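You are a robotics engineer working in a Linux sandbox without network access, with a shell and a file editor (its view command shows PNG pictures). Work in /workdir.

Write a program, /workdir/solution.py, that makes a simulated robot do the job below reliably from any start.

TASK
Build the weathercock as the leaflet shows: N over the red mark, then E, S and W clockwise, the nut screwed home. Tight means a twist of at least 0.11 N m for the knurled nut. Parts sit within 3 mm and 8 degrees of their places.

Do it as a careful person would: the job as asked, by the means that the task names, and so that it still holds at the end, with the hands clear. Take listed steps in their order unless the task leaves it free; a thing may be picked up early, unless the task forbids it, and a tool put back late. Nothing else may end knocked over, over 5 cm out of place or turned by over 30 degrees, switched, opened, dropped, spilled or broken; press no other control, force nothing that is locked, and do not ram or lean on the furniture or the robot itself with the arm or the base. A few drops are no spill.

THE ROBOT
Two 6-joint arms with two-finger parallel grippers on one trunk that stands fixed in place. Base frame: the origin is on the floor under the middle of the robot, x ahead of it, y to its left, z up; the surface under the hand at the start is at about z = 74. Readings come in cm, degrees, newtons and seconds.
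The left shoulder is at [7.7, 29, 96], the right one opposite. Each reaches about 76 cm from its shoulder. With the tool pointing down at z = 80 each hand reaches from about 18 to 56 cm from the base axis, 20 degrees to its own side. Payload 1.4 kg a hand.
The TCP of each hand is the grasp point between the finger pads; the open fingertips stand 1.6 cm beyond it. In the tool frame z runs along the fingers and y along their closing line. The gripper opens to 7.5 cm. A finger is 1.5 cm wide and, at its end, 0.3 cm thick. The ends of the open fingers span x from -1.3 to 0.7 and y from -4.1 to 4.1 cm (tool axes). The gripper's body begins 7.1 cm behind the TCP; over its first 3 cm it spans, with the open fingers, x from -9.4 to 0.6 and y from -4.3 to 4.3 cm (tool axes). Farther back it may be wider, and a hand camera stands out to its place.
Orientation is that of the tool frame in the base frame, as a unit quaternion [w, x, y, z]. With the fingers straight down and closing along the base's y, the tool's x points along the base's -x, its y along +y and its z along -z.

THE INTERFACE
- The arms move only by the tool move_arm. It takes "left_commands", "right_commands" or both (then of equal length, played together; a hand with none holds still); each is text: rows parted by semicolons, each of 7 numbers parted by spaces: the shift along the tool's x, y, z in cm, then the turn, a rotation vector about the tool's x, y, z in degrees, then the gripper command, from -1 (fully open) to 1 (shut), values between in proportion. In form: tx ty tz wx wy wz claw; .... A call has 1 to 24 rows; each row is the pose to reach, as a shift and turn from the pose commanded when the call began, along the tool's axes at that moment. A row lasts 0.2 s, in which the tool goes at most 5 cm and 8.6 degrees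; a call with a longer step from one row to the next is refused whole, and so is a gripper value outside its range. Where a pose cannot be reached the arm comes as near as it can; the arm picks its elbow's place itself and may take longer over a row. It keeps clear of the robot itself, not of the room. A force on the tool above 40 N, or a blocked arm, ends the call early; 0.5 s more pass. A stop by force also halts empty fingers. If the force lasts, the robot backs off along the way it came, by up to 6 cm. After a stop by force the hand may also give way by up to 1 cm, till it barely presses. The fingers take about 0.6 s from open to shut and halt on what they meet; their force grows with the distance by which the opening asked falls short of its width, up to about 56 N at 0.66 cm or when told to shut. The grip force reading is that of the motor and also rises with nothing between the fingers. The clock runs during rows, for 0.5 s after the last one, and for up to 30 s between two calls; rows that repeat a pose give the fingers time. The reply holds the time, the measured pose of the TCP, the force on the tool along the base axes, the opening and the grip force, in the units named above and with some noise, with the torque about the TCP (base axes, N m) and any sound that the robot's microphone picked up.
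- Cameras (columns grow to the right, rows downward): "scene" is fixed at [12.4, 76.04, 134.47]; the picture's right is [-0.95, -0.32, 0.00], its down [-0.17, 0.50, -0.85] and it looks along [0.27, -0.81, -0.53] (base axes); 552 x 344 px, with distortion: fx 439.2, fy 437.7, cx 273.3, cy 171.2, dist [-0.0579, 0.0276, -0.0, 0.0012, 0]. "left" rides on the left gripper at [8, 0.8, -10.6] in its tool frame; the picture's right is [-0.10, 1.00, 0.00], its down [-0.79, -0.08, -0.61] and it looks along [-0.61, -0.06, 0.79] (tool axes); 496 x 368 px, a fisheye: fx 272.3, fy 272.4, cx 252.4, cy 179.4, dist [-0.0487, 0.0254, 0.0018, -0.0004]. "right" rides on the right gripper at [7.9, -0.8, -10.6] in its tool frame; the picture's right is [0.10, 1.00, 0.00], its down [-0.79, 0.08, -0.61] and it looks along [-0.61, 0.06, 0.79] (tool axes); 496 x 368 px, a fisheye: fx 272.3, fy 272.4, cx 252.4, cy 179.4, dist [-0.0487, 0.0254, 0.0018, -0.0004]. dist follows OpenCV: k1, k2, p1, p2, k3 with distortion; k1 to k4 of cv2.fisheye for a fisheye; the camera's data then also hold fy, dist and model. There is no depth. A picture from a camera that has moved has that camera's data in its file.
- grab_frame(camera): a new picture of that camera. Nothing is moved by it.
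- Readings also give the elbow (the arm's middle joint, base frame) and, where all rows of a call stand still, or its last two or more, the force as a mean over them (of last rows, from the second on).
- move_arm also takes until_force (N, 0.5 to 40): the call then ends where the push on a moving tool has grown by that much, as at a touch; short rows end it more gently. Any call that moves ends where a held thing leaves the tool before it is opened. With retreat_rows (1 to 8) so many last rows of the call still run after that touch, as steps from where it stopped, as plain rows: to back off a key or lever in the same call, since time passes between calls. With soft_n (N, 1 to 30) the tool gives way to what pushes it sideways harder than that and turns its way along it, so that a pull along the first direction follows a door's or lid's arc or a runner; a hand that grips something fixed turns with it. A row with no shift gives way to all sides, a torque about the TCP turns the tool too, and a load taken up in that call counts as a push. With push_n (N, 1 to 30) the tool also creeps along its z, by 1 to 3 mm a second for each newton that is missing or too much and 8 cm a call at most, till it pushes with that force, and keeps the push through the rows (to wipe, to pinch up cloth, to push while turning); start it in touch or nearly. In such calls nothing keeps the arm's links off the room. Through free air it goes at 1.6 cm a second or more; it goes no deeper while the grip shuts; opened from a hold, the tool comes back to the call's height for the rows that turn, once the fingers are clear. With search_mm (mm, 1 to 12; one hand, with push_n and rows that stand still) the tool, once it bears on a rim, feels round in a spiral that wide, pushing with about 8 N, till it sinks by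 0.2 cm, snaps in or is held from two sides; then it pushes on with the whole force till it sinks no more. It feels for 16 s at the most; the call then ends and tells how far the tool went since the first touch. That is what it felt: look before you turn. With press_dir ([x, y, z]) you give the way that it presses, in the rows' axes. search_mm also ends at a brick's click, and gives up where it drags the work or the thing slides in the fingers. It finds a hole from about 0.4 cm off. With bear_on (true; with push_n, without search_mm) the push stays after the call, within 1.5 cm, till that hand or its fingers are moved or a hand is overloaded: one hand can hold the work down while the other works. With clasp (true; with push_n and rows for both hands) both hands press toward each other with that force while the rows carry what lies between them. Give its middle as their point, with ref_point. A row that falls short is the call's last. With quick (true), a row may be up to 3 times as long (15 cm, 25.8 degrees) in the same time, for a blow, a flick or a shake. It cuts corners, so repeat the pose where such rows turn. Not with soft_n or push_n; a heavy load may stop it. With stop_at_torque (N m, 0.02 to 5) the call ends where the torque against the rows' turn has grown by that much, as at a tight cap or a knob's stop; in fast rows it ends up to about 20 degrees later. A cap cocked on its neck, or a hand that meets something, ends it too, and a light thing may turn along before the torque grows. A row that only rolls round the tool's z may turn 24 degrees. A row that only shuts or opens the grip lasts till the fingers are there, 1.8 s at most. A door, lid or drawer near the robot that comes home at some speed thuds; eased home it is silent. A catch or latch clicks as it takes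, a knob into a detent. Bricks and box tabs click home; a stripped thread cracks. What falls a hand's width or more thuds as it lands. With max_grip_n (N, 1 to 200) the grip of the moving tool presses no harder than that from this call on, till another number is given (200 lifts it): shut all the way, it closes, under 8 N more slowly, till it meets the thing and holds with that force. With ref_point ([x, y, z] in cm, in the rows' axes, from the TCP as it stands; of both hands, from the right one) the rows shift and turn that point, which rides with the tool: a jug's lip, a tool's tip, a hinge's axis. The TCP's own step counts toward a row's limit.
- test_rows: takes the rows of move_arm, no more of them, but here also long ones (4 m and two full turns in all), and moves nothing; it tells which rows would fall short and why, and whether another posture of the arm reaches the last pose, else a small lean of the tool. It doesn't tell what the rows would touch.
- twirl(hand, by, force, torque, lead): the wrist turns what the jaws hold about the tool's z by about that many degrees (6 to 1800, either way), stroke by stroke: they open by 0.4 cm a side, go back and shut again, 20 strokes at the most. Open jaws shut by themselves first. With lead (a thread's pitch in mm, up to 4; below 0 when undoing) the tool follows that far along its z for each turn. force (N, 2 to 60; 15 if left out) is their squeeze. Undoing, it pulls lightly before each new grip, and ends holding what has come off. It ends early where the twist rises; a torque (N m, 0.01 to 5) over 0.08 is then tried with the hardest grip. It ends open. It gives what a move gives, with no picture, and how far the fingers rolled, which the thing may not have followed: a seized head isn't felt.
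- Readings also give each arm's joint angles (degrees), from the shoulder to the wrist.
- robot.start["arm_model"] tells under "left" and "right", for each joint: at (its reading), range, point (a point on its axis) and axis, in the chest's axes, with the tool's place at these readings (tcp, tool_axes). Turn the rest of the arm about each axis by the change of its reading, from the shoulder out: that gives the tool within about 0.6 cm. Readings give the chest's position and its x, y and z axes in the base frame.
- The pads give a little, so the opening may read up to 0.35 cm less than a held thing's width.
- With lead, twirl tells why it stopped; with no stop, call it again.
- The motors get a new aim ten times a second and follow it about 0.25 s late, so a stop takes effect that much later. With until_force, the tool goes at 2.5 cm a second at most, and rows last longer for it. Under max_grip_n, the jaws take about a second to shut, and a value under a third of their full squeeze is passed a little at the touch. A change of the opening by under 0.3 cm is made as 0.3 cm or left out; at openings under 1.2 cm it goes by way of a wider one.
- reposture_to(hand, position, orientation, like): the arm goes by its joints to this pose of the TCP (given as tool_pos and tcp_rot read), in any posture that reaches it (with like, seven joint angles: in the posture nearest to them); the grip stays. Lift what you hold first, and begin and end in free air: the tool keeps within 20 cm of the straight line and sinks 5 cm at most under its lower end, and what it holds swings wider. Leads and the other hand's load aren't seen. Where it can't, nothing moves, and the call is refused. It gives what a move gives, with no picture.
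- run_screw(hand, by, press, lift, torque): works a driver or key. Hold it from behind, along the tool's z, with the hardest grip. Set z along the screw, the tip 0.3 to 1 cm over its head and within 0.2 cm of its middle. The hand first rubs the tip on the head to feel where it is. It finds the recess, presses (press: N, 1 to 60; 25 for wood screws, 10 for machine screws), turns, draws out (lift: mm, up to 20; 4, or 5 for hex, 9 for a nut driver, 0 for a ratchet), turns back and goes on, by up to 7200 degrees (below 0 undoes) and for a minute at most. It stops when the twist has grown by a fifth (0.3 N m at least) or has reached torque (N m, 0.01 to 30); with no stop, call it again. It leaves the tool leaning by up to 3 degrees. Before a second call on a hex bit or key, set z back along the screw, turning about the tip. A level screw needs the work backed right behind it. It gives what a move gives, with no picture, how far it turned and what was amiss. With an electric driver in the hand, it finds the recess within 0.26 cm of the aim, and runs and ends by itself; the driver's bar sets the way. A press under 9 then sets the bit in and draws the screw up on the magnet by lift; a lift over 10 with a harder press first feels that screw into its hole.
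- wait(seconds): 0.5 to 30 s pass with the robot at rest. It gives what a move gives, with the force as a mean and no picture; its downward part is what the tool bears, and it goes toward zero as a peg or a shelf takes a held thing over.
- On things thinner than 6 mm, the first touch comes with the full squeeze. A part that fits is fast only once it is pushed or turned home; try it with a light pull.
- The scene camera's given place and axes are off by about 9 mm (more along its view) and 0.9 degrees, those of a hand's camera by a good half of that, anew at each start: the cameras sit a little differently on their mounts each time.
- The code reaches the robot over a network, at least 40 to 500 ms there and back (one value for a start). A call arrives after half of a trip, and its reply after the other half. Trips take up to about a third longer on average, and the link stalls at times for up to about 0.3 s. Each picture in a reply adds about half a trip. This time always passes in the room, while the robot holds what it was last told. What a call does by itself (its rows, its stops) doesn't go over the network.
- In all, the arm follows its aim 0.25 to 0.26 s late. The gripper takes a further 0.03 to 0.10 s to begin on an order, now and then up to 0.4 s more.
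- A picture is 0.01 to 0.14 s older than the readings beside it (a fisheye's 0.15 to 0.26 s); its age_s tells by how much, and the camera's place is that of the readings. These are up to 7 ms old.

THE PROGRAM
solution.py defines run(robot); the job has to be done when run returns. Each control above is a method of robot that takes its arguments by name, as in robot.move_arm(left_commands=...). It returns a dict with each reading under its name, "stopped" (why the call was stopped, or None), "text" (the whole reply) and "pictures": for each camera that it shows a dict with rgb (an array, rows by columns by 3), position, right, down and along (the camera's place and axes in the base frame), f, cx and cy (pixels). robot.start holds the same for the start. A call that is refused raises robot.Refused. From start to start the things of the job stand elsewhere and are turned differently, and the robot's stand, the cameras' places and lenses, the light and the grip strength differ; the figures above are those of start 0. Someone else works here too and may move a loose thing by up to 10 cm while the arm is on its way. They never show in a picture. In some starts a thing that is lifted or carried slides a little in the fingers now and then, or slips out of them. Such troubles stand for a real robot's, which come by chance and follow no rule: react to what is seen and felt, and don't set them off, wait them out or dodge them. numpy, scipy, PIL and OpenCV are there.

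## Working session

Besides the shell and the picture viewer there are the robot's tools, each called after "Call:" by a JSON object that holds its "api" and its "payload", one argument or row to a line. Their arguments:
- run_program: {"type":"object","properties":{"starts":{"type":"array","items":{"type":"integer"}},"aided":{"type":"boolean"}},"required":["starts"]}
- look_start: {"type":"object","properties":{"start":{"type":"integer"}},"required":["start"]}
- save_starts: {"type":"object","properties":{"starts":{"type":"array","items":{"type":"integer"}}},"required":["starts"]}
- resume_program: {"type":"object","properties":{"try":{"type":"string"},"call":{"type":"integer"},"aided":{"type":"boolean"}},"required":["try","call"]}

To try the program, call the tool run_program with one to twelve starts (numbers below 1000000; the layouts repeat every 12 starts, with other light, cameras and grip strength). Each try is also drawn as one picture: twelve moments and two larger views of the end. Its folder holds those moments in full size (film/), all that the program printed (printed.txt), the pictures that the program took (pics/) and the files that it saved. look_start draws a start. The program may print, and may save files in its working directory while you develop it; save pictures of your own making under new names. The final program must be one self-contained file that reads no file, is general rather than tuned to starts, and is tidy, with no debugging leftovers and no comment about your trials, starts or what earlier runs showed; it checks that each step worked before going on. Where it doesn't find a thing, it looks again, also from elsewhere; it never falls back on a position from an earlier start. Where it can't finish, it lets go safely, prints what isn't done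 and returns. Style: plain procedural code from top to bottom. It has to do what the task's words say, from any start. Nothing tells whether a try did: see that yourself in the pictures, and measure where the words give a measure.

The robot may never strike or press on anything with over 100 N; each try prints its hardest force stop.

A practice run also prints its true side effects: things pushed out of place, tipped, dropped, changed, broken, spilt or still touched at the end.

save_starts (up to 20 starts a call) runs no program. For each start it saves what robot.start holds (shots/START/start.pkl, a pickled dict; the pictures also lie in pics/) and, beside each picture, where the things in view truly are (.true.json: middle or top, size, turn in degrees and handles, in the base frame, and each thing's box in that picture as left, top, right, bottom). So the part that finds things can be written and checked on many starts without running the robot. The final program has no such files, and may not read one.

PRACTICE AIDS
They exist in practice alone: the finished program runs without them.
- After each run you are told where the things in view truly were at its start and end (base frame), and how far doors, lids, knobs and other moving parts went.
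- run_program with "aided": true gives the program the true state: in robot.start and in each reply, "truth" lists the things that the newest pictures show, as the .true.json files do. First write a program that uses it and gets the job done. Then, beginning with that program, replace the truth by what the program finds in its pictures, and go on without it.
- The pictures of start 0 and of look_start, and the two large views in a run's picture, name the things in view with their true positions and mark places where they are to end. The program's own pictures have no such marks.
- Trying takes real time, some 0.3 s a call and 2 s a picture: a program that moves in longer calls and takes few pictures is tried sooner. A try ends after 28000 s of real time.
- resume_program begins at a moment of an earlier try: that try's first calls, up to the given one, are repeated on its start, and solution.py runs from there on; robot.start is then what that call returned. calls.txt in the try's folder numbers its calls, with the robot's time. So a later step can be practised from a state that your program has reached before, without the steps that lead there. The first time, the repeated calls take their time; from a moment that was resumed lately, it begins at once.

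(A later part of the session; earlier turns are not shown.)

```bash
cd /workdir; cat src/k_looking.py src/l_handling.py
```

```text
# ---------------------------------------------------------------- looking closely

def viewpoints(hand, target, distances):
    """Tool poses all round a point that have it in the picture, well clear of the fingers."""
    cameras = [tool_pose(target, azimuth, tilt, roll) @ shift(0, 0, -distance) @ turn("x", -14) @ inverse(arms[hand]["mount"])
               for azimuth in range(0, 360, 20) for tilt in (12, 30, 45, 60, 72) for roll in range(0, 360, 45)
               for distance in distances]
    return np.array(cameras)


def observe(hand, points, eyes, shun):
    """Takes the hand's camera to where it shows the points well, from another side than the eyes.

    The arm keeps away from the shapes in shun as well; if it has no such place, it goes out of the way.
    """
    target = points.mean(0)
    poses = viewpoints(hand, target, (16, 20, 25, 32, 40, 50))
    readings = rough_readings(hand, poses)
    rays = (poses @ arms[hand]["mount"])[:, :3, 3] - target
    costs = length(rays) + abs(readings - arms[hand]["q"]).max(1) / 15
    for eye in eyes:
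        costs *= 1 + 1.5 * (unit(rays) @ unit(eye - target)) ** 2
    obstacles, found = obstacles_for(hand) + shun, []
    scene = robot_pieces({OTHER[hand]: arms[OTHER[hand]]["stance"]}) + [
        (thing["shape"], place_of(thing)) for thing in things.values()]
    for k in np.argsort(costs):
        if len(found) > 40 or found and costs[k] > min(found)[0]:
            break
        if joint_room(hand, readings[k]) > 4 and clearance(hand, readings[k], obstacles) > MARGIN + 0.5:
            shown = np.mean(first_hits(scene, target + rays[k], points)[0] > 1 - 0.4 / length(rays[k]))
            found.append((costs[k] / (0.25 + shown), k))
    for _, k in sorted(found)[:4]:
        corners = find_path(hand, readings[k], MARGIN)
        if corners:
            return run_along(hand, corners)
    park(hand)


# ---------------------------------------------------------------- picking up and putting down

def tool_for(thing, pose):
    """The tool's pose that gives a held thing that pose."""
    return pose @ inverse(thing["pose"])


def gap_suits(hand, grasp):
    return max(0.25, grasp["width"] - 0.5) < arms[hand]["gap"] < grasp["width"] + 0.3


def think_again(thing, views):
    """Tries from close by whether a thing is turned, turned over or another letter; tells whether it is."""
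    name, others = thing["name"], [other for other in things.values() if other is not thing]
    if name in LETTERS:
        guesses = [(letter, flip) for letter in LETTERS for flip in (np.eye(4), about(ROD, turn("x", 180)))]
    else:
        guesses = [(name, spin) for spin in spins(15, 90) if name == "hub"]
    best, verdict = max(worth(thing, views) + 0.12, PLAINLY_THERE + 0.4), None
    for kind, change in guesses:
        rival = on_table({**thing, "shape": SHAPES[kind], "pose": thing["pose"] @ change}, 0.2, 3)
        fit([rival], views, others, play=False)
        if not things[kind]["on"] and worth(rival, views) > best:
            best, verdict = worth(rival, views), (kind, rival["pose"])
    if verdict:
        say("rethought", name, verdict[0], "%.2f %.2f" % (worth(thing, views), best))  # DBG
        thing["pose"] = things[verdict[0]]["pose"]
        things[verdict[0]]["pose"] = verdict[1]
    return bool(verdict)


def pick_up(thing, hand, grasp, station):
    """Looks at the thing closely on the way in, takes it, lifts it and looks how it sits in the fingers.

    If it lies a little otherwise than was thought, it is left for a new plan.
    """
    name, opening, views = thing["name"], opening_for(grasp, station["kind"]), []
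    relative = inverse(thing["pose"]) @ station["pose"] @ grasp["pose"]
    approach(hand, thing["pose"] @ relative @ shift(0, 0, -grasp["back"]), opening)
    for back, ahead, speed in ((grasp["back"], 2.0, 6.0), (2.0, 0.0, 3.0)):
        learn_bias(hand, 0.5)
        views.append(look(hand))
        before = thing["pose"]
        fit([on_table(thing, 0.2, 3)], views, things.values())
        say("seen", back, moved(thing, before), "like %.2f" % likeness(thing, views[-1:]), truth(name))  # DBG
        if len(views) == 1 and think_again(thing, views):
            return
        if not is_there(thing, views[-1:]):
            lose(name)
            raise Failed("the %s is not where it was" % name)
        if differ(thing["pose"], before, 1.0, 10):
            return glide(hand, tool(hand) @ shift(0, 0, back - grasp["back"]))
        glide(hand, thing["pose"] @ relative @ shift(0, 0, -ahead), speed)
    pose = thing["pose"] @ relative
    settle(hand, pose, 0.12)
    off = untwist(inverse(pose) @ tool(hand))  # DBG
    mark_tried(name, grasp)
    grip(hand, 0.0)
    say("off", off, "gap", arms[hand]["gap"], grasp["width"], untwist(inverse(pose) @ tool(hand))[:3])  # DBG
    if not gap_suits(hand, grasp):
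        grip(hand, opening)
        raise Failed("the fingers did not get the %s as planned" % name)
    held = inverse(tool(hand)) @ pose @ inverse(grasp["pose"])
    thing.update(hand=hand, grasp=grasp, pose=shift(0, -carry(held, grasp["point"])[1], 0) @ held,
                 pivot=np.array(grasp["point"], float), taken=tool(hand), leans=False, regrasp=False)
    glide(hand, shift(0, 0, LIFT) @ tool(hand))
    learn_bias(hand)
    refit_held(thing, [look(hand)], 0.4 if station["kind"] == "skew" else 0.15)


def refit_held(thing, views, slide=0.15, more=()):
    """Finds how a thing sits in the fingers; if it suits badly, the thing is taken to have swung between the pads.

    One camera alone tells little along its line of sight, so the thing is moved less that way then.
    """
    before, trials, both = thing["pose"], [], len(views) > 1
    befores = [other["pose"] for other in [thing, *more]]  # DBG
    for swing in (0, -10, 10, -22, 22, -36, 36):
        thing["pose"] = about(carry(before, thing["pivot"]), turn("y", swing)) @ before
        loosen(thing, (slide, 0.04, slide if both else slide / 2), (1.5, 15 * slide, 1.5), turn("y", -37))
        fit([thing, *more], views, things.values(), (12, 6, 3), play=both)
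        trials.append((thing["support"] - 0.08 * (swing != 0), thing["pose"]))
        slide = 0.5
        if trials[0][0] > 0.55:
            break
    thing["support"], thing["pose"] = max(trials, key=lambda trial: trial[0])
    say("in hand", arms[thing["hand"]]["gap"], *[moved(*pair) for pair in zip([thing, *more], befores)], "like %.2f" % likeness(thing, views), truth(thing["name"]), len(trials) > 1 and np.array([t[0] for t in trials]) if len(trials) > 1 else None)  # DBG
    if not gap_suits(thing["hand"], thing["grasp"]) or thing["support"] < 0.3:
        raise Failed("the %s has slipped" % thing["name"])


def lower(thing, goal, speed=4.0):
    """Lowers a held thing to a pose in short steps and presses lightly; it stops where the thing hangs."""
    above, aim, press = place_of(thing)[2, 3] - goal[2, 3], np.inf, 0.1
    while 0.12 < above < aim + 0.75 and press < 1:
        aim = max(above - 1.2, 0) - press
        glide(thing["hand"], tool_for(thing, shift(0, 0, aim) @ goal), speed)
        press += 0.35 * (above < 1.2)
        above = place_of(thing)[2, 3] - goal[2, 3]
    say("lower", place_of(thing)[:3, 3] - goal[:3, 3], "%.1f" % gap_between(place_of(thing), goal)[1], arms[thing["hand"]]["reply"][thing["hand"] + "_contact_force"])  # DBG


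def let_go(thing, kind):
    hand = thing["hand"]
    thing.update(pose=place_of(thing), hand=None, pivot=thing["shape"]["middle"])
    relax(hand)
    grip(hand, np.clip(arms[hand]["gap"] + 1, opening_for(thing["grasp"], kind), WIDEST))
    arms[hand]["bias"] = np.zeros(6)
    glide(hand, tool(hand) @ shift(0, 0, -thing["grasp"]["back"]), 4.0)


def put_down(thing, hand, grasp, station):
    rest = station["pose"]
    travel(hand, readings_for(hand, tool_for(thing, shift(0, 0, LIFT) @ rest)))
    refit_held(thing, [look(hand)])
    spare = max(0.0, 0.1 - height_of(gripper(arms[hand]["gap"]), tool_for(thing, rest)))
    glide(hand, tool_for(thing, shift(0, 0, spare + 1.0) @ rest))
    learn_bias(hand, 0.6)
    lower(thing, shift(0, 0, spare) @ rest, 2.0)
    let_go(thing, "rest")
    thing["pose"] = rest
    views = [look(hand)]
    fit([on_table(thing, 0.3, 4)], views, things.values(), (12, 6, 3), play=False)
    say("lies", moved(thing, rest), "like %.2f" % likeness(thing, views), truth(thing["name"]))  # DBG
    if not is_there(thing, views):
        lose(thing["name"])
        raise Failed("the %s does not lie as it was put" % thing["name"])


def put_back(thing):
    """Lays a held part down where it was taken up, however it sits in the fingers; its place is not known then."""
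    travel(thing["hand"], readings_for(thing["hand"], shift(0, 0, LIFT) @ thing["taken"]))
    lower(thing, shift(0, 0, 0.1) @ thing["taken"] @ thing["pose"], 2.0)
    let_go(thing, "rest")
    lose(thing["name"])


# ---------------------------------------------------------------- building in

SEATED = 0.28


def weathercock(slide=0.12):
    """Lets a fit move what is built so far: the foot on the table, and the hub and the arrow round the spindle."""
    parts = [loosen(things["foot"], slide, (0, 0, 0.7))]
    for name, swing in (("hub", 1.5), ("arrow", 4.0)):
        if things[name]["on"]:
            things[name]["pivot"] = np.zeros(3)
            parts.append(loosen(things[name], 0.02, (0, 0, swing)))
    return parts


def both_views():
    return [look(hand) for hand in HANDS]


def seat_of(thing, height=0.0):
    """The pose of a part at a height over the seat that it is being brought to."""
    return shift(0, 0, height) @ place_of(things[thing["base"]]) @ thing["seat"]


def nose_of(thing, pose):
    """Where the point of a part that goes on first is, with the part in that pose."""
    return carry(pose, (0, 0, -PEG * (thing["name"] in LETTERS)))


def off_seat(thing):
    return nose_of(thing, place_of(thing)) - nose_of(thing, seat_of(thing))


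def sight(thing):
    """Takes the held part's and the weathercock's places from both cameras."""
    refit_held(thing, both_views(), more=weathercock())
    if things["foot"]["support"] < 0.4:
        raise Failed("the foot is not where it was")


def next_aim(misses):
    """The likeliest place of a hole, from where it is seen, when goes at some places have missed it."""
    spots = np.array(list(itertools.product(np.linspace(-0.4, 0.4, 21), repeat=2)))
    odds = (1 + (length(spots) / 0.2) ** 2) ** -3
    for miss in misses:
        odds *= 1 - 0.7 * np.exp(-0.5 * (length(spots - miss) / 0.09) ** 2)
    return spots[odds.argmax()]


def touch_down(thing, goal):
    """Centres a held part just over a pose and then sets it down a little deeper than that."""
    hand = thing["hand"]
    for height in (1.0, 0.55):
        glide(hand, tool_for(thing, shift(0, 0, height) @ goal), 3.0)
        learn_bias(hand, 0.5)
    for left in range(7, -1, -1):
        nose = nose_of(thing, place_of(thing))
        x, y, z = nose_of(thing, goal) - nose
        if math.hypot(x, y) < 0.05 and z > -0.4 or not left:
            say("over", -np.array([x, y, z]), 7 - left)  # DBG
            return nudge(hand, nose, np.r_[x, y, min(z, 0) - 0.45, 0, 0, 0])
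        nudge(hand, nose, np.r_[x, y, np.clip(z + 0.3, -0.2, 0.2), 0.3 * miss_of(place_of(thing), goal)[3:]])


def work_in(thing):
    """Presses a part that hangs straight down where it is, turning it to and fro and urging it to all sides."""
    hand, nose = thing["hand"], nose_of(thing, place_of(thing))
    upright = about(nose, twist(miss_of(place_of(thing), seat_of(thing)) * (0, 0, 0, 1, 1, 1))) @ tool(hand)
    path = [readings_for(hand, upright)] * 2
    for share in np.linspace(0, 1, 20):
        sway = 0.25 * math.sin(math.pi * share) * np.exp(4j * math.pi * share)
        wiggle = shift(sway.real, sway.imag) @ turn("z", 2.5 * math.sin(4 * math.pi * share))
        path.append(readings_for(hand, about(nose, wiggle) @ upright))
    follow(hand, path, push_down(hand, nose, 3.0))
    say("worked", off_seat(thing), "by", nose_of(thing, place_of(thing)) - nose, miss_of(seat_of(thing), place_of(thing))[3:])  # DBG


def slide_home(thing):
    """Lowers a part that has entered, and works it in wherever it hangs."""
    for _ in range(4):
        lower(thing, seat_of(thing))
        height = off_seat(thing)[2]
        if height < 0.2:
            return
        work_in(thing)
        if off_seat(thing)[2] > height - 0.15:
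            return


def work_home(thing):
    """Has some goes at bringing a held part onto its seat; tells whether it is seen to be there."""
    rise, misses, hung = entry_height(thing["name"]), [], 0
    while len(misses) < 7 and not thing["regrasp"]:
        touch_down(thing, shift(*next_aim(misses)) @ seat_of(thing, rise))
        say("touched", off_seat(thing) - (0, 0, rise), "aim", next_aim(misses))  # DBG
        if off_seat(thing)[2] > rise - 0.3:
            work_in(thing)
        if off_seat(thing)[2] < rise - 0.3:
            slide_home(thing)
        sight(thing)
        if SEATED < off_seat(thing)[2] < rise - 0.3:
            slide_home(thing)
            sight(thing)
        say("down", off_seat(thing))  # DBG
        if off_seat(thing)[2] < SEATED:
            return True
        misses.append(off_seat(thing)[:2])
        hung += off_seat(thing)[2] < rise - 0.9
        thing["regrasp"] = hung > 2
    return False


def eye_of(hand):
    return carry(tool(hand), arms[hand]["mount"][:3, 3])


def watch(thing, eyes):
    """Brings the free hand's camera to where it shows the held part going on, from another side than the eyes."""
    hand, rise = thing["hand"], entry_height(thing["name"])
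    mouth = lathe(*[(0.7, z - 0.8 * (thing["name"] not in LETTERS)) for z in (0.1, 0.8, 1.5)], sides=8)
    shun = [(shape, shift(0, 0, -share * (rise + ABOVE)) @ pose)
            for shape, pose in robot_pieces({hand: arms[hand]["stance"]}) for share in (0, 0.5, 1)]
    observe(OTHER[hand], nose_of(thing, seat_of(thing, rise)) + mouth, eyes, shun)


def leave_in_seat(thing):
    """Lets go of a part and makes sure that it sits in its seat, looking again from elsewhere if in doubt."""
    name, watcher = thing["name"], OTHER[thing["hand"]]
    let_go(thing, "seat")
    for _ in range(3):
        thing.update(pose=thing["seat"], on=thing["base"])
        views, parts = both_views(), [part for part in weathercock() if part is not thing]
        fit([loosen(thing, (0.04, 0.04, 0.3), (1, 1, 3))] + parts, views, things.values())
        say("seated", moved(thing, thing["seat"]), "like %.2f" % likeness(thing, views), truth(name))  # DBG
        if is_there(thing, views) and thing["pose"][2, 3] - thing["seat"][2, 3] < SEATED:
            return park(watcher)
        observe(watcher, sample_points(thing), [eye_of(hand) for hand in HANDS], [])
    lose(name)
    raise Failed("the %s does not sit in its place" % name)


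def insert(thing, hand, grasp, station):
    """Builds a held part in, with the other hand's camera watching.

    One that has slid in the fingers, or that will not go on as it is held, is left for a new plan.
    """
    name, over, held = thing["name"], entry_height(thing["name"]) + ABOVE, thing["pose"]
    thing["base"] = "hub" if name in LETTERS else "foot"
    thing["seat"] = inverse(place_of(things[thing["base"]])) @ station["pose"]
    travel(hand, readings_for(hand, tool_for(thing, seat_of(thing, over))))
    eyes = [eye_of(hand)]
    while len(eyes) < 4 and not thing["regrasp"]:
        watch(thing, eyes)
        eyes.append(eye_of(OTHER[hand]))
        sight(thing)
        if differ(inverse(thing["pose"]), inverse(held), 0.7, 8):
            return
        if room_at(hand, thing, {**station, "pose": seat_of(thing)}, present_grasp(thing), obstacles_to(name)) < 0:
            say("no room")  # DBG
            break
        if work_home(thing):
            return leave_in_seat(thing)
        glide(hand, tool_for(thing, seat_of(thing, over)), 4.0)
    thing["regrasp"] = True
```

```bash
cd /workdir; cat src/m_nut.py src/n_main.py dev_base.py
```

```text
# ---------------------------------------------------------------- screwing the nut home

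NUT_HOME, NUT_OPENING, NUT_SQUEEZE, NUT_TWIST = 16.55, 4.6, 22, 0.18


def nut_tool(azimuth):
    """The tool's pose with its pads on the nut. It leans, because it cannot reach over the spindle upright."""
    return tool_pose(carry(place_of(things["nut"]), (0, 0, 0.65)), azimuth, 55) @ shift(-0.05, 0, -0.7)


def widest_stroke(hand):
    """The azimuths, clockwise, of the widest arc that the hand can make round the nut."""
    obstacles = [(thing["shape"], place_of(thing)) for thing in things.values()]

    def is_free(azimuth):
        q = rough_readings(hand, nut_tool(azimuth))
        return joint_room(hand, q) > 14 and clearance(hand, q, obstacles, NUT_OPENING) > 0.4

    return max([list(run) for free, run in itertools.groupby(range(150, -151, -10), is_free) if free] + [[]], key=len)


def swing(hand, azimuth):
    """Swings the hand round the nut; gives the twist that it reads there, against a clockwise turn."""
    start = heading(tool(hand)[:3, 2])
    shares = eased(2 + math.ceil(abs(azimuth - start) / 8))
    follow(hand, [readings_for(hand, nut_tool(start + (azimuth - start) * share)) for share in shares])
    return arms[hand]["reply"][hand + "_torque"][2]


def follow_nut(views):
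    """Fits the weathercock to the views; gives the nut's height over the table."""
    nut = things["nut"]
    fit([loosen(nut, (0.01, 0.01, 0.1), 0)] + weathercock(), views, things.values())
    say("nut", "%.2f s%.2f" % (nut["pose"][2, 3], nut["support"]), truth("nut"), truth("foot"))  # DBG
    if nut["support"] < 0.4:
        raise Failed("the nut is not where it was")
    return nut["pose"][2, 3]


def turn_nut(hand, arc, idle):
    """One stroke, step by step, which ends where the nut is tight; gives the twist that held there, else 0.

    Idle holds, for each step, the twists read while nothing resisted; these come from the joints' friction.
    """
    settle(hand, nut_tool(arc[0]), 0.2)
    if not 2.3 < grip(hand, 0.0, NUT_SQUEEZE) < 3.0:
        raise Failed("the fingers missed the nut")
    held = 0.0
    for azimuth in arc[1:]:
        read_twist, usual = swing(hand, azimuth), np.median(idle[azimuth])
        link.setdefault("tw", []).append(round(100 * (read_twist - usual)))  # DBG
        if read_twist - usual > NUT_TWIST:
            held = np.mean([link["robot"].wait(seconds=0.5)[hand + "_torque"][2] for _ in range(3)]) - usual
            if held > NUT_TWIST:
                break
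        else:
            idle[azimuth].append(read_twist)
    say("stroke", link.pop("tw"), held)  # DBG
    grip(hand, NUT_OPENING)
    return held * (held > NUT_TWIST)


def screw_home():
    """Turns the nut till it is seen at the end of its thread and is felt to be tight."""
    hand, arc = max(((hand, widest_stroke(hand)) for hand in HANDS), key=lambda item: len(item[1]))
    if len(arc) < 5:
        raise Failed("no hand can swing round the nut")
    middle = arc[len(arc) // 2]
    park(OTHER[hand])
    approach(hand, nut_tool(middle) @ shift(0, 0, -BACK_OFF), NUT_OPENING)
    follow_nut([look(hand)])
    glide(hand, nut_tool(middle), 3.0)
    swing(hand, arc[0])
    idle = {azimuth: [swing(hand, azimuth)] for azimuth in arc[1:]}
    heights, held = [], 0.0
    while True:
        views = [look(hand)]
        swing(hand, arc[0])
        learn_bias(hand, 0.5)
        heights.append(follow_nut(views + [look(hand)]))
        near_home = heights[-1] < NUT_HOME + 0.35
        if held and near_home:
            break
        if len(heights) > 5 and heights[-6] - heights[-1] < 0.03:
            raise Failed("the nut jams or does not get tight")
        held = turn_nut(hand, arc if near_home else arc[:-1:3] + arc[-1:], idle)
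    swing(hand, middle)
    glide(hand, tool(hand) @ shift(0, 0, -BACK_OFF), 4.0)
    things["nut"]["tight"] = True
    print("The nut is home; it held a twist of %.2f N m." % held)


# ---------------------------------------------------------------- the job

def is_over_seat(thing, height):
    return "seat" in thing and length(off_seat(thing)[:2]) < 1.0 and off_seat(thing)[2] < height


def withdraw(hand):
    """Takes the hand straight back and up from where it has worked, as far as that is clear."""
    thing, obstacles = held_by(hand), obstacles_for(hand)
    if thing and is_over_seat(thing, rise_from(thing["name"], "seat")):
        return glide(hand, tool_for(thing, seat_of(thing, rise_from(thing["name"], "seat"))), 4.0)
    for back, up in [(0, 3)] if thing else [(3, 0), (3, 0), (0, 4), (0, 4), (0, 4)]:
        pose = shift(0, 0, up) @ tool(hand) @ shift(0, 0, -back)
        q, room = rough_readings(hand, pose), clearance(hand, arms[hand]["q"], obstacles)
        if room < 6 and joint_room(hand, q) > 3 and clearance(hand, q, obstacles) > min(1.0, room - 0.3):
            glide(hand, pose, 4.0)


def free_hands():
    """After a failed step: leaves what is still held in a safe place and takes the hands away."""
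    for hand, arm in arms.items():
        relax(hand)
        thing = held_by(hand)
        if thing and not gap_suits(hand, thing["grasp"]) and is_over_seat(thing, entry_height(thing["name"]) + 0.5):
            leave_in_seat(thing)
        elif thing and arm["gap"] < 0.15:
            lose(thing["name"])
        if not held_by(hand) and arm["opening"] == 0:
            grip(hand, min(WIDEST, arm["gap"] + 1.6))
        withdraw(hand)
    for thing in filter(None, map(held_by, HANDS)):
        put_back(thing)


def take_stock(troubled):
    """Finds out where everything is, calibrating first if need be; for what is missing it looks again from new places."""
    for scatter in (0, 6, 12, 18)[troubled:]:
        if "calibrated" not in link:
            take_as_stated(link["robot"].start)
        else:
            for hand in HANDS:
                park(hand)
        views = look_round(scatter)
        if "calibrated" not in link:
            calibrate(views)
        survey(views, fallen=scatter > 0)
        lost = [name for name, thing in things.items() if is_lost(thing)]
        checkpoint("surveyed")  # DBG
        if not lost:
            return
    if set(lost) - {"leaflet", "rack"}:
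        raise Failed("not found: " + ", ".join(lost))


def make_way(thing, shun, patience):
    """Moves aside a loose part that lies where the hands have to be for another."""
    steps = plan(thing, obstacles_to(thing["name"], alone=True), shun) or []
    hands = [(gripper(WIDEST), station["pose"] @ grasp["pose"] @ shift(0, 0, -back))
             for _, grasp, station in steps for back in (0, grasp["back"])]
    for other in loose_parts(thing["name"]):
        if any(room_at(hand, thing, station, grasp, [(bulk_of(other), place_of(other))]) < 0.1 for hand, grasp, station in steps):
            return bring(other["name"], hands, patience)
    raise Failed("the hands cannot handle the %s where it lies" % thing["name"])


def bring(name, shun=None, patience=2):
    """Brings a part to its seat, or only aside and clear of shun, by way of the table where it needs another grasp."""
    for _ in range(16):
        thing = things[name]
        steps = plan(thing, obstacles_to(name), shun)
        say(name, "aside" if shun is not None else None, steps and " > ".join(describe(*step) for step in steps))  # DBG
        if steps is None:
            if thing["hand"] or not patience:
                break
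            make_way(thing, shun, patience - 1)
        elif not thing["hand"]:
            pick_up(thing, *steps[0])
        elif steps[0][2]["kind"] == "seat":
            insert(thing, *steps[0])
        else:
            put_down(thing, *steps[0])
        checkpoint(name)  # DBG
        if things[name]["on"] or steps and len(steps) == 1 and not things[name]["hand"]:
            return
    raise Failed("no way to bring the %s to its place" % name)


def clear_site(name):
    """Before a part is built in, moves away later parts near the foot that could not be got at afterwards."""
    rim = sample_points(things["foot"])[:, :2]
    for later in PARTS[PARTS.index(name) + 1:]:
        thing = things[later]
        if not thing["on"] and not thing.get("reachable") and length(sample_points(thing)[:, None, :2] - rim).min() < 12:
            thing["reachable"] = bool(plan(thing, obstacles_to(later, PARTS[:PARTS.index(later)], alone=True), []))
            if not thing["reachable"] and plan(thing, obstacles_to(later), []):
                bring(later, [])


def order_of_arms():
    """The arms that are still to go in, clockwise from N, unless one would then bar the hands' way with another."""
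    @functools.cache
    def goes_in(name, built):
        return bool(plan(things[name], obstacles_to(name, built, alone=True)))

    orders = list(itertools.permutations(name for name in LETTERS if not things[name]["on"]))
    return next((order for order in orders
                 if all(goes_in(name, frozenset(order[:k])) for k, name in enumerate(order))), orders[0])


def to_do():
    """The steps of the leaflet that are still open."""
    steps = [name for name in PARTS if not things[name]["on"]]
    if not things["nut"].get("tight"):
        steps.insert(len(steps) - ("cockerel" in steps), "screwing")
    return steps


def build():
    """Does the open steps in the leaflet's order, in which the four arms are one step."""
    while to_do():
        step = to_do()[0]
        if step == "screwing":
            screw_home()
            checkpoint(step)  # DBG
            continue
        for name in order_of_arms() if step in LETTERS else [step]:
            if name != PARTS[0]:
                clear_site(name)
            bring(name)


def attempt(*actions):
    """Runs some actions in turn; tells whether they all worked."""
    try:
        for action in actions:
            action()
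    except (Failed, ValueError) as trouble:
        print("Trouble: %s." % trouble)
        if not isinstance(trouble, Failed): __import__("traceback").print_exc(file=__import__("sys").stdout)  # DBG
        checkpoint("trouble")  # DBG
        return False
    return True


def run(robot):
    connect(robot)
    for name in ["foot", "leaflet", "rack"] + PARTS:
        lose(name)
    for troubles in range(8):
        if attempt(lambda: take_stock(troubles > 0), build):
            break
        if not (attempt(free_hands) or attempt(free_hands)):
            break
    for hand in HANDS:
        attempt(lambda: park(hand))
    print("Not done: %s." % ", ".join(to_do()) if to_do() else "The weathercock is built.")
import pickle, time, os, resource
np.set_printoptions(precision=2,suppress=True,linewidth=200)
VIEWS=[]; LOG=[]
class Spy:
    def __init__(s,r): s.r=r; s.start=r.start; s.Refused=r.Refused; s.truth=r.start.get('truth'); s.n=0; s.all={}
    def __getattr__(s,k):
        def f(**kw):
            rep=getattr(s.r,k)(**kw); s.n+=1
            if rep.get('truth'): s.truth=rep['truth']; s.all.update({t['name']:t for t in s.truth})
            LOG.append(dict(n=s.n,call=k,kw=kw,reply={a:b for a,b in rep.items() if a!='pictures'},aims={h:arms[h].get('aim') for h in HANDS}))
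            if rep.get('stopped') or any('out of reach' in x for x in rep): print('!! call',s.n,rep.get('stopped'),[(x,rep[x]) for x in rep if 'out of reach' in x])
            return rep
        return f
_look=look
def look(hand):
    v=_look(hand); w={k:x for k,x in v.items() if k!='rgb'}; w['n']=link['robot'].n; w['truth']=LOG[-1]['reply'].get('truth'); w['things']={n:(place_of(t) if t['on'] else t['pose'],t['hand']) for n,t in things.items()}; VIEWS.append(w); return v
def save():
    pickle.dump(([{k:x for k,x in v.items() if k not in('image',)} for v in VIEWS],arms),open('views.pkl','wb')); pickle.dump(LOG,open('log.pkl','wb'))
def load_cal(path):
    V,A=pickle.load(open(path,'rb'))
    for h in HANDS:
        for k in ('stand','offset','flex','slack','mount'): arms[h][k]=A[h][k]
        take_stance(h,np.zeros(6))
    return V
def load_start(s):
    import glob
    V=load_cal((glob.glob(f'/workdir/runs/010_start{s}/views.pkl')+glob.glob(f'/workdir/runs/011_start{s}/views.pkl'))[0])
    things.update({n:new_thing(n,T) for n,T in pickle.load(open(f'/workdir/v/found{s}.pkl','rb')).items()}); return V
def start_number(): return int(os.getcwd().split('start')[-1].split('_')[0])
def checkpoint(label):
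    if label=='trouble': save()
    pickle.dump((n,arms,{k:{a:b for a,b in t.items() if a!='shape'} for k,t in things.items()}),open(f'cp_{n}.pkl','wb'))
def restore(path):
    n,A,T=pickle.load(open(path,'rb')); link['base']=n
    for h in HANDS: arms[h].update(A[h])
    things.clear(); things.update({k:{'on':None,**t,'shape':SHAPES[k]} for k,t in T.items()})
def describe(h,g,st):
    T=st['pose']@g['pose']; z=T[:3,2]; q=rough_readings(h,T)
    return '%s %s%s t%.0f az%.0f%s p%.1f c%.1f r%.0f'%(h[0],st['kind'],('(%s %.0f,%.0f)'%(st['group'][0],*st['pose'][:2,3])) if st['kind']=='rest' else '%.0f'%st['cost'] if st['cost'] else '',angle_between(z,(0,0,-1)),heading(z),'^' if T[2,0]>.1 else '',g['point'][0] or g['point'][2],g['cost'],joint_room(h,q))
def say(*a): print('  [%d]'%(link['robot'].n+link.get('base',0)),*[' '.join(str(y) for y in x) if isinstance(x,tuple) else x for x in a if x is not None],flush=True)
def moved(t,before):
    return '%s %s s%.2f/%d'%(carry(t['pose'],t['pivot'])-carry(before,t['pivot']),untwist(t['pose']@inverse(before))[3:].round(1),t['support'],t['showed'])
def do_old(name):
    t=things[name]
    while not t['on']:
        steps=plan(t); print(name,steps and ' > '.join(describe(*x) for x in steps),flush=True)
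        if not t['hand']: pick_up(t,*steps[0])
        elif steps[0][2]['kind']=='seat': insert(t,*steps[0])
        else: put_down(t,*steps[0])
        checkpoint(name)
def resume(robot,path): link['robot']=Spy(robot); link['calibrated']=True; restore('/workdir/runs/'+path+'.pkl')

LONG_NAMES={'large ball':'large copper ball','hub':'compass hub','N':'north arm','E':'east arm','S':'south arm','W':'west arm','small ball':'small copper ball','ring':'bearing ring','arrow':'wind arrow','cockerel':'copper cockerel','nut':'knurled nut','foot':'weathercock foot'}
def _short(t): return t and 'T%s y%.0f t%.0f'%(t['centre'],t['yaw'],t['tilt'])
def truth(name): return _short(next((t for t in link['robot'].truth or [] if t['name']==LONG_NAMES.get(name,name)),None))
def truth_all(name): return _short(link['robot'].all.get(LONG_NAMES.get(name,name)))
main=run
```

```bash
cd /workdir; cat src/d_shapes.py src/f_fitting.py
```

```text
# ---------------------------------------------------------------- shapes, each a set of convex pieces

def block(xs, ys, zs):
    return np.array(list(itertools.product(xs, ys, zs)), float)


def lathe(*profile, sides=24):
    """Corners of a body turned about z; the profile is pairs of radius and height."""
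    angles = (np.arange(sides) + 0.5) * 2 * math.pi / sides
    return np.array([(r * math.cos(a), r * math.sin(a), z) for r, z in profile for a in angles])


def square(*profile):
    """Corners of a body with a square section; the profile is pairs of width and height."""
    return lathe(*[(width / math.sqrt(2), z) for width, z in profile], sides=4)


def plate(thickness, *outline):
    """Corners of an upright plate with an outline in x and z."""
    return np.array([(x, y, z) for x, z in outline for y in (-thickness / 2, thickness / 2)])


def ball(radius, height):
    most = math.asin(height / 2 / radius)
    return lathe(*[(radius * math.cos(a), height / 2 + radius * math.sin(a)) for a in np.linspace(-most, most, 9)],
                 sides=20)


def strokes(*lines):
    """The plates of a letter at the end of a compass arm; its lines have square ends and bevelled corners."""
    plates = []
    for line in lines:
        points = np.array(line, float) + (6.7, 0.8)
        along = 0.27 * unit(np.diff(points, axis=0))
        points[[0, -1]] += -along[0], along[-1]
        across = np.vstack([along, along[-1]])[:, ::-1] * (1, -1)
        plates += [plate(0.42, a + own, a - own, b + own, b - own, b + following, b - following)
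                   for a, b, own, following in zip(points, points[1:], across, across[1:])]
    return plates


def convex(corners):
    """The planes of a convex hull, and its edges with the normals of the faces that meet there."""
    hull = ConvexHull(corners)
    faces, edges = hull.equations, []
    for face, (triangle, neighbours) in enumerate(zip(hull.simplices, hull.neighbors)):
        for k, other in enumerate(neighbours):
            if other > face and faces[face, :3] @ faces[other, :3] < 0.9999:
                edges.append(np.r_[corners[np.delete(triangle, k)], faces[[face, other], :3]])
    return faces[np.unique(faces.round(4), axis=0, return_index=True)[1]], np.array(edges)


def make_shape(**pieces):
    """A shape from lists of convex pieces, one list for each material."""
    corners = [piece for group in pieces.values() for piece in group]
    planes, edges = zip(*map(convex, corners))
    every = np.vstack(corners)
    middle = (every.min(0) + every.max(0)) / 2
    return {"pieces": corners, "corners": every, "middle": middle, "radius": length(every - middle).max(),
            "material": np.array([material for material, group in pieces.items() for _ in group]),
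            "planes": np.vstack(planes), "first": np.cumsum([0] + [len(group) for group in planes[:-1]]),
            "edges": np.vstack(edges), "edge piece": np.repeat(np.arange(len(edges)), [len(group) for group in edges])}


def bore(width, *heights, sides=16):
    """The dark mouths of a hole along z."""
    radius = width / 2 * (math.sqrt(2) if sides == 4 else 1)
    return [lathe((radius, z - 0.02), (radius, z + 0.02), sides=sides) for z in heights]


def outside(shape, points):
    """About how far points, in the shape's frame, lie outside it."""
    beyond = shape["planes"][:, :3] @ points.T + shape["planes"][:, 3:]
    return np.maximum.reduceat(beyond, shape["first"]).min(0)


def skin(shape):
    """Points spread over the shape's surface."""
    if "skin" not in shape:
        step, points = np.clip(shape["radius"] / 20, 0.3, 1.0), []
        for piece in shape["pieces"]:
            for a, b, c in piece[ConvexHull(piece).simplices]:
                count = math.ceil(1.5 * max(length(a - b), length(b - c), length(c - a)) / step)
                u, v = np.array(np.triu_indices(count + 1))[:, :, None] / count
                points.append(a * u + b * (v - u) + c * (1 - v))
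        points = np.vstack(points)
        shape["skin"] = points[np.unique((points / step).round(), axis=0, return_index=True)[1]]
    return shape["skin"]


SOCKET_OUT = 3.08
LETTERS = {"N": [[(-1.1, -1.5), (-1.1, 1.5), (1.1, -1.5), (1.1, 1.5)]],
           "E": [[(1.1, 1.5), (-1.1, 1.5), (-1.1, -1.5), (1.1, -1.5)], [(-1.1, 0), (0.55, 0)]],
           "S": [[(1.1, 1.15), (0.66, 1.5), (-0.66, 1.5), (-1.1, 1.15), (-1.1, 0.45), (-0.66, 0), (0.66, 0),
                  (1.1, -0.45), (1.1, -1.15), (0.66, -1.5), (-0.66, -1.5), (-1.1, -1.15)]],
           "W": [[(-1.35, 1.5), (-0.67, -1.5), (0, 0.75), (0.67, -1.5), (1.35, 1.5)]]}
SHAPES = {
    "foot": make_shape(
        black=[lathe((7.5, 0), (7.5, 1.1), sides=40), lathe((2.45, 1.1), (1.45, 2.4))],
        steel=[square((1.1, 2.4), (1.1, 9.4), (0.7, 10.0)), lathe((0.365, 9.9), (0.365, 17.3), sides=12),
               lathe((0.315, 17.3), (0.315, 19.2), (0.03, 19.6), sides=12)],
        red=[np.array([(x, y, z) for x, y in ((-7.2, 0), (-5.9, 1.15), (-5.9, -1.15)) for z in (0.7, 1.13)])]),
    "large ball": make_shape(copper=[ball(2.67, 4.6)], hole=bore(1.6, 0, 4.6)),
    "hub": make_shape(
        gold=[lathe((4.3, 0), (4.3, 1.6), sides=32), lathe((1.3, 1.6), (1.3, 3.0))],
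        hole=bore(1.13, 0, 3.0, sides=4) + [carry(turn("z", a) @ shift(SOCKET_OUT), bore(0.98, 1.6, sides=4)[0])
                                           for a in (0, 90, 180, 270)]),
    "small ball": make_shape(copper=[ball(1.87, 3.2)], hole=bore(0.8, 0, 3.2)),
    "ring": make_shape(steel=[lathe((1.2, 0), (1.2, 0.78))], white=[lathe((1.2, 0.78), (1.2, 0.8))], hole=bore(0.8, 0, 0.8)),
    "arrow": make_shape(
        black=[lathe((1.2, 0), (1.2, 2.4))] + [block((s * 1.15, s * 7.4), (-0.275, 0.275), (0.925, 1.475)) for s in (-1, 1)],
        gold=[plate(0.4, (6.8, 0.08), (6.8, 2.32), (10.2, 1.2))]
        + [plate(0.4, (-5.15, 1.2), (-6.2, z), (-10.2, z), (-9.2, 1.2)) for z in (0, 2.4)],
        hole=bore(0.8, 0, 2.4)),
    "nut": make_shape(gold=[lathe((1.4, 0), (1.4, 1.2))], hole=bore(0.8, 0, 1.2)),
    "cockerel": make_shape(
        copper=[lathe((1.56, 0), (1.56, 1.8), (0.58, 2.45))] + [plate(1.0, *part) for part in (
            [(-0.5, 2.4), (0.5, 2.4), (1.0, 3.7), (-1.0, 3.7)],
            [(-1.0, 3.65), (1.0, 3.6), (2.0, 4.05), (2.75, 4.7), (3.0, 5.5), (3.1, 6.8), (0.4, 6.85), (-1.2, 6.6), (-3.0, 4.9)],
            [(1.3, 6.8), (3.1, 6.8), (3.7, 7.6), (3.7, 8.8), (2.9, 9.4), (2.1, 8.5)],
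            [(2.1, 8.5), (3.4, 9.0), (3.2, 10.0), (2.4, 10.25), (1.8, 9.7)],
            [(3.6, 8.4), (4.35, 8.6), (3.6, 8.85)],
            [(-1.0, 6.6), (-1.55, 7.9), (-2.4, 8.8), (-3.4, 9.0), (-4.4, 8.5), (-5.2, 7.4), (-5.65, 5.8), (-3.5, 4.2),
             (-2.9, 4.9)])],
        hole=bore(0.8, 0)),
    "rack": make_shape(wood=[block((-10, 10), (-3.3, 0.7), (0, 2.4)), block((-10, 10), (2.3, 3.3), (0, 2.9)),
                             block((-10, 10), (0.7, 2.3), (0, 0.6))]),
    "leaflet": make_shape(white=[plate(43, (0, 0.3), (18, 26.6), (18.3, 26.4), (0.4, 0))],
                          stand=[plate(30, (3, 0), (12, 13), (19, 0))]),
    "unknown": make_shape(white=[block((17, 100), (-70, 70), (0, 11)), block((44, 100), (-25, 35), (0, 19.7)),
                                 plate(70, (69, 0), (88, 27), (100, 0))]),
}
for letter, lines in LETTERS.items():
    SHAPES[letter] = make_shape(
        black=[square((1.6, 0), (1.6, 1.6)), square((0.8, -1.6), (1.0, -1.4), (1.0, 0)),
               block((0.8, 5.55), (-0.275, 0.275), (0.525, 1.075))],
        gold=strokes(*lines))

FINGER = [block((-0.45, 0.62), (0, 0.22), [1.58]), block((-1.8, 0.6), (0, 0.45), [0]),
          block((-4.7, 0.55), (0.1, 1.5), [-3]),
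          np.vstack([block([-9.3], (0.2, 2.3), [-5.2]), block((-9.3, 0.5), (0.2, 2.4), (-5.5, -6.9))])]
PALM = [block((-9.7, 0.9), (-4.6, 4.6), (-8.9, -5.9)), block((-9.7, -7), (-3.5, 3.5), (-11.3, -8.6)),
        lathe((3.4, -8.6), (3.4, -20), sides=8) - (4.4, 0, 0), block((-1.5, 8), (-1.2, 1.2), (-13.2, -11.6)),
        carry(shift(8.8, 0, -12.3) @ turn("y", -37.5), block((-1.5, 1.5), (-2.4, 2.4), (-1.5, 1.15)))]
PALM_SHAPE = make_shape(black=PALM)
LINKS = {1: make_shape(black=[lathe((4.2, -3), (4.2, 30), sides=8)]),
         2: make_shape(black=[block((-9.5, 3.5), (-3.5, 3.5), (-3.5, 6)), block((-9.5, -2.5), (-3.5, 3.5), (6, 27.5))]),
         3: make_shape(black=[block((-9, 3.5), (-3.5, 3.5), (-2, 10.9))])}
TRUNK = make_shape(black=[block((-10, 17), (-46.5, 46.5), (81, 87.5)), lathe((5, 87), (5, 150), sides=8) - (5, 0, 0),
                          block((-12, 10), (-9, 9), (132, 155))])
grippers = {}


def finger_pieces(gap):
    return [(np.vstack(FINGER[k:k + 2]) + (0, gap / 2, 0)) * (1, s, 1) for k in range(3) for s in (-1, 1)]


def fingers_shape(gap):
    return make_shape(black=finger_pieces(gap)[:4])


def gripper(gap):
    """The gripper's shape in the tool's frame."""
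    gap = round(max(0.0, gap) * 20) / 20
    if gap not in grippers:
        grippers[gap] = make_shape(black=PALM + finger_pieces(gap))
    return grippers[gap]


# ---------------------------------------------------------------- fitting shapes to pictures

JOINT_PLAY = np.array([0.1, 0.05, 0.05, 0.07, 0.07, 0.12])
things = {}


def thing_pose(thing, stances):
    """A thing's pose in the base frame. It is kept in the frame of the tool that holds it or the thing that it is on."""
    if thing["on"]:
        return thing_pose(things[thing["on"]], stances) @ thing["pose"]
    return stances[thing["hand"]]["frames"][6] @ thing["pose"] if thing["hand"] else thing["pose"]


def place_of(thing):
    return thing_pose(thing, stances_now())


def bearers(thing):
    """The thing and those that it is built onto."""
    return [thing] + (bearers(things[thing["on"]]) if thing["on"] else [])


def robot_pieces(stances):
    pieces = []
    for stance in stances.values():
        pieces.append((gripper(stance["gap"]), stance["frames"][6]))
        pieces += [(shape, stance["frames"][k]) for k, shape in LINKS.items()]
    return pieces


def first_hits(scene, eye, points):
    """For the rays from the eye through points: where they first meet a shape (1 at the point), and its material."""
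    nearest, material = np.full(len(points), np.inf), np.full(len(points), "", "U6")
    ways = unit(points - eye)
    for shape, pose in scene:
        middle = carry(pose, shape["middle"]) - eye
        near = np.flatnonzero(length(middle - np.maximum(ways @ middle, 0)[:, None] * ways) < shape["radius"])
        if len(near):
            normals = shape["planes"][:, :3] @ pose[:3, :3].T
            closing = normals @ (points[near] - eye).T + 1e-9
            meet = -(normals @ (eye - pose[:3, 3]) + shape["planes"][:, 3])[:, None] / closing
            enter = np.maximum.reduceat(np.where(closing < 0, meet, -np.inf), shape["first"])
            leave = np.minimum.reduceat(np.where(closing > 0, meet, np.inf), shape["first"])
            enter[(enter > leave) | (enter < 0.02)] = np.inf
            closer = enter.min(0) < nearest[near]
            nearest[near[closer]] = enter.min(0)[closer]
            material[near[closer]] = shape["material"][enter.argmin(0)[closer]]
    return nearest, material


def in_picture(view, pixels, border=8):
    lens = view["lens"]
    inside = (pixels > border) & (pixels < np.subtract(lens["size"], border + 1))
    return inside.all(-1) & (length(pixels - lens["middle"]) < 1.0 * lens["focus"][0])


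def outline(shape, pose, view, scene):
    """Points on the shape's visible outlines (in its frame), the outward ways in the picture, and the materials."""
    eye, edges = carry(inverse(pose), view["camera"][:3, 3]), shape["edges"]
    facing = np.einsum("nkd,nd->nk", edges[:, 2:], eye - edges[:, 0]) > 0
    chosen = np.flatnonzero(facing[:, 0] != facing[:, 1])
    spans = length(np.cross(unit(edges[chosen, 0] - eye), unit(edges[chosen, 1] - eye))) * view["lens"]["focus"][0]
    ends = np.cumsum(spans)
    at = np.arange(1.0, ends[-1], max(2.0, ends[-1] / 400))
    k = np.searchsorted(ends, at)
    a, b, left, right = edges[chosen[k]].transpose(1, 0, 2)
    points = b + (a - b) * ((ends[k] - at) / spans[k])[:, None]
    depth, material = length(points - eye), shape["material"][shape["edge piece"][chosen[k]]]
    out = unit(np.cross(a - eye, b - eye))
    out *= (np.sign((out * (left + right)).sum(1)) * depth / view["lens"]["focus"][0])[:, None]
    pixels, ahead, aside = project(view, carry(pose, [points, points + 0.02 * unit(b - a), points + out]))
    ways = unit(ahead - pixels)[:, ::-1] * (1, -1)
    ways *= np.sign((ways * (aside - pixels)).sum(1))[:, None]
    reach, met = first_hits(scene, view["camera"][:3, 3], carry(pose, np.vstack([points - 0.5 * out, points + 1.5 * out])))
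    (inner, outer), (inner_met, outer_met) = reach.reshape(2, -1), met.reshape(2, -1)
    good = in_picture(view, pixels) & (inner_met == material) & (abs(inner - 1) * depth < 1.0)
    good &= (outer_met != material) & ((1 - outer) * depth < 0.6)
    return points[good], ways[good], material[good]


CONTRAST = {"black": (-0.8, -1.6, -0.8), "hole": (-1.6, -0.8, 0), "gold": (0.8, 1.6, -2.4), "copper": (3.2, -1.8, -1.4),
            "red": (3, -2, -1), "white": (2.4, 1.2, 0), "wood": (3, 0, -3), "steel": (0, 0, 0), "stand": (0, 0, 0)}


def find_edges(view, pixels, ways, material, search):
    """The three likeliest edges across each point of an outline: how far out they lie, and how well they suit."""
    offsets = np.arange(-search - 2, search + 2.1, 0.5)
    lines = pixels[:, None] + offsets[:, None] * ways[:, None]
    along = 0.7 * ways[:, None, ::-1] * (1, -1)
    colour = sum(np.split(sample(view["rgb"], np.vstack([lines - along, lines, lines + along])), 3)) / 3
    slope = length(colour[:, 2:] - colour[:, :-2])
    before, here, after = slope[:, 2:-4], slope[:, 3:-3], slope[:, 4:-2]
    tint = np.log(colour + 12)
    step = tint[:, 1:-7] - tint[:, 7:-1]
    suits = np.einsum("nkc,nc->nk", step, np.array([CONTRAST[name] for name in material]))
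    suits = np.where((material == "steel")[:, None], 2 * length(step), suits)
    suits = np.clip(suits, 0, 1) * here / (here + 0.25 * here.max(1, keepdims=True) + 3) * 1.3
    suits *= (here > before) & (here >= after)
    places = offsets[4:-4] + 0.25 * (before - after) / np.minimum(before + after - 2 * here, -1e-6)
    best = np.argsort(-suits, 1)[:, :3]
    suits = np.take_along_axis(suits, best, 1)
    return np.take_along_axis(places, best, 1) * (suits > 0), suits


def scene_of(view, others):
    """All shapes, with their poses, that may hide something in a view."""
    return robot_pieces(view["stances"]) + [(thing["shape"], thing_pose(thing, view["stances"])) for thing in others]


def trace(view, thing, scene, search):
    """The thing's outline in a view with the edges found near it, or None if none of it shows."""
    pose = thing_pose(thing, view["stances"])
    if carry(inverse(view["camera"]) @ pose, thing["shape"]["middle"])[2] < 0:
        return None
    points, ways, material = outline(thing["shape"], pose, view, scene)
    if len(points) < 4:
        return None
    pixels = project(view, carry(pose, points))
    places, suits = find_edges(view, pixels, ways, material, search)
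    return {"view": view, "thing": thing, "points": points, "ways": ways, "material": material,
            "edges": places + (pixels * ways).sum(1)[:, None], "suits": suits}


def trace_misses(found):
    """How far the found edges lie from the outline, and how the outline moves with a shift of its points."""
    view, ways = found["view"], found["ways"]
    points = carry(thing_pose(found["thing"], view["stances"]), found["points"])
    across = (project(view, points + np.vstack([np.zeros(3), 0.001 * np.eye(3)])[:, None]) * ways).sum(2)
    return found["edges"] - across[0][:, None], points, (across[1:] - across[0]).T / 0.001


def support(traces):
    """The share of outline points that lie on a suiting edge."""
    if not traces:
        return 0.0
    return np.concatenate([(np.exp(-0.5 * (trace_misses(found)[0] / 0.9) ** 2) * np.minimum(1, 2 * found["suits"])).max(1)
                           for found in traces]).mean()


def fit(fitted, views, others=(), searches=(8, 4, 3), play=True):
    """Moves things, within their spreads, till their outlines lie on the edges in the views.

    A thing's spread holds the shifts and turns that it may make, as columns, in its own frame about its "pivot".
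    What is built onto it goes along. With play, the arms' joints may give a little in each view too.
    Each thing is told its "support" and how many outline points "showed".
    """
    stances = list({id(stance): stance for view in views for stance in view["stances"].values()}.values()) * play
    column = {id(item): 6 * k for k, item in enumerate(fitted + stances)}
    state = np.concatenate([np.zeros(6 * len(fitted))] + [stance["play"] / JOINT_PLAY for stance in stances])
    starts = [thing["pose"] @ shift(*thing["pivot"]) for thing in fitted]
    every = fitted + [thing for thing in others if id(thing) not in column]
    movers = {id(thing): [bearer for bearer in bearers(thing) if id(bearer) in column] for thing in every}
    for search in searches:
        scenes = [scene_of(view, every) for view in views]
        traces = [found for view, scene in zip(views, scenes) for thing in every
                  if movers[id(thing)] and (found := trace(view, thing, scene, search))]
        for scale in np.geomspace(max(0.8, search / 2), 0.8 if search == searches[-1] else max(0.8, search / 5), 5):
            normal, pull = np.eye(len(state)), -state
            for found in traces:
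                view, thing = found["view"], found["thing"]
                misses, points, slopes = trace_misses(found)
                shares = found["suits"] * np.exp(-0.5 * (misses / scale) ** 2)
                weight = shares.sum(1) / (shares.sum(1) + 0.15)
                miss = (shares * misses).sum(1) / (shares.sum(1) + 1e-9)
                moves = np.zeros((len(points), len(state)))
                for mover in movers[id(thing)]:
                    pose = thing_pose(mover, view["stances"])
                    turns = np.radians(np.cross(points - carry(pose, mover["pivot"]), slopes))
                    moves[:, column[id(mover)]:][:, :6] = np.c_[slopes @ pose[:3, :3], turns @ pose[:3, :3]] @ mover["spread"]
                for hand, sign in ((view["hand"], -1), (thing["hand"], 1)):
                    if hand and play:
                        stance = view["stances"][hand]
                        joints = np.c_[slopes, np.radians(np.cross(points, slopes))] @ jacobian(hand, stance["frames"], 0)
                        moves[:, column[id(stance)]:][:, :6] += sign * joints * JOINT_PLAY
                weight /= (1.2 * scale) ** 2 * (1 + len(points) / 150)
                normal += moves.T * weight @ moves
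                pull = pull + moves.T @ (weight * miss)
            state = state + np.linalg.solve(normal, pull)
            for thing, start, values in zip(fitted, starts, state.reshape(-1, 6)):
                thing["pose"] = start @ twist(thing["spread"] @ values) @ shift(*-thing["pivot"])
            for stance, values in zip(stances, state.reshape(-1, 6)[len(fitted):]):
                stance["play"] = values * JOINT_PLAY
            for view in views * play:
                place_view(view)
    for thing in fitted:
        own = [found for found in traces if any(mover is thing for mover in movers[id(found["thing"])])]
        thing.update(support=support(own), showed=sum(len(found["points"]) for found in own))
    return traces


def new_thing(name, pose, hand=None):
    return {"name": name, "shape": SHAPES[name], "pose": pose, "hand": hand, "on": None,
            "pivot": SHAPES[name]["middle"], "spread": np.zeros((6, 6))}


def loosen(thing, shifts, turns, axes=np.eye(4)):
    """Sets how far a fit may shift and turn the thing, along axes in the frame that it is kept in."""
    ways = (inverse(thing["pose"]) @ axes)[:3, :3]
    thing["spread"] = np.kron(np.eye(2), ways) * np.r_[np.ones(3) * shifts, np.ones(3) * turns]
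    return thing
```

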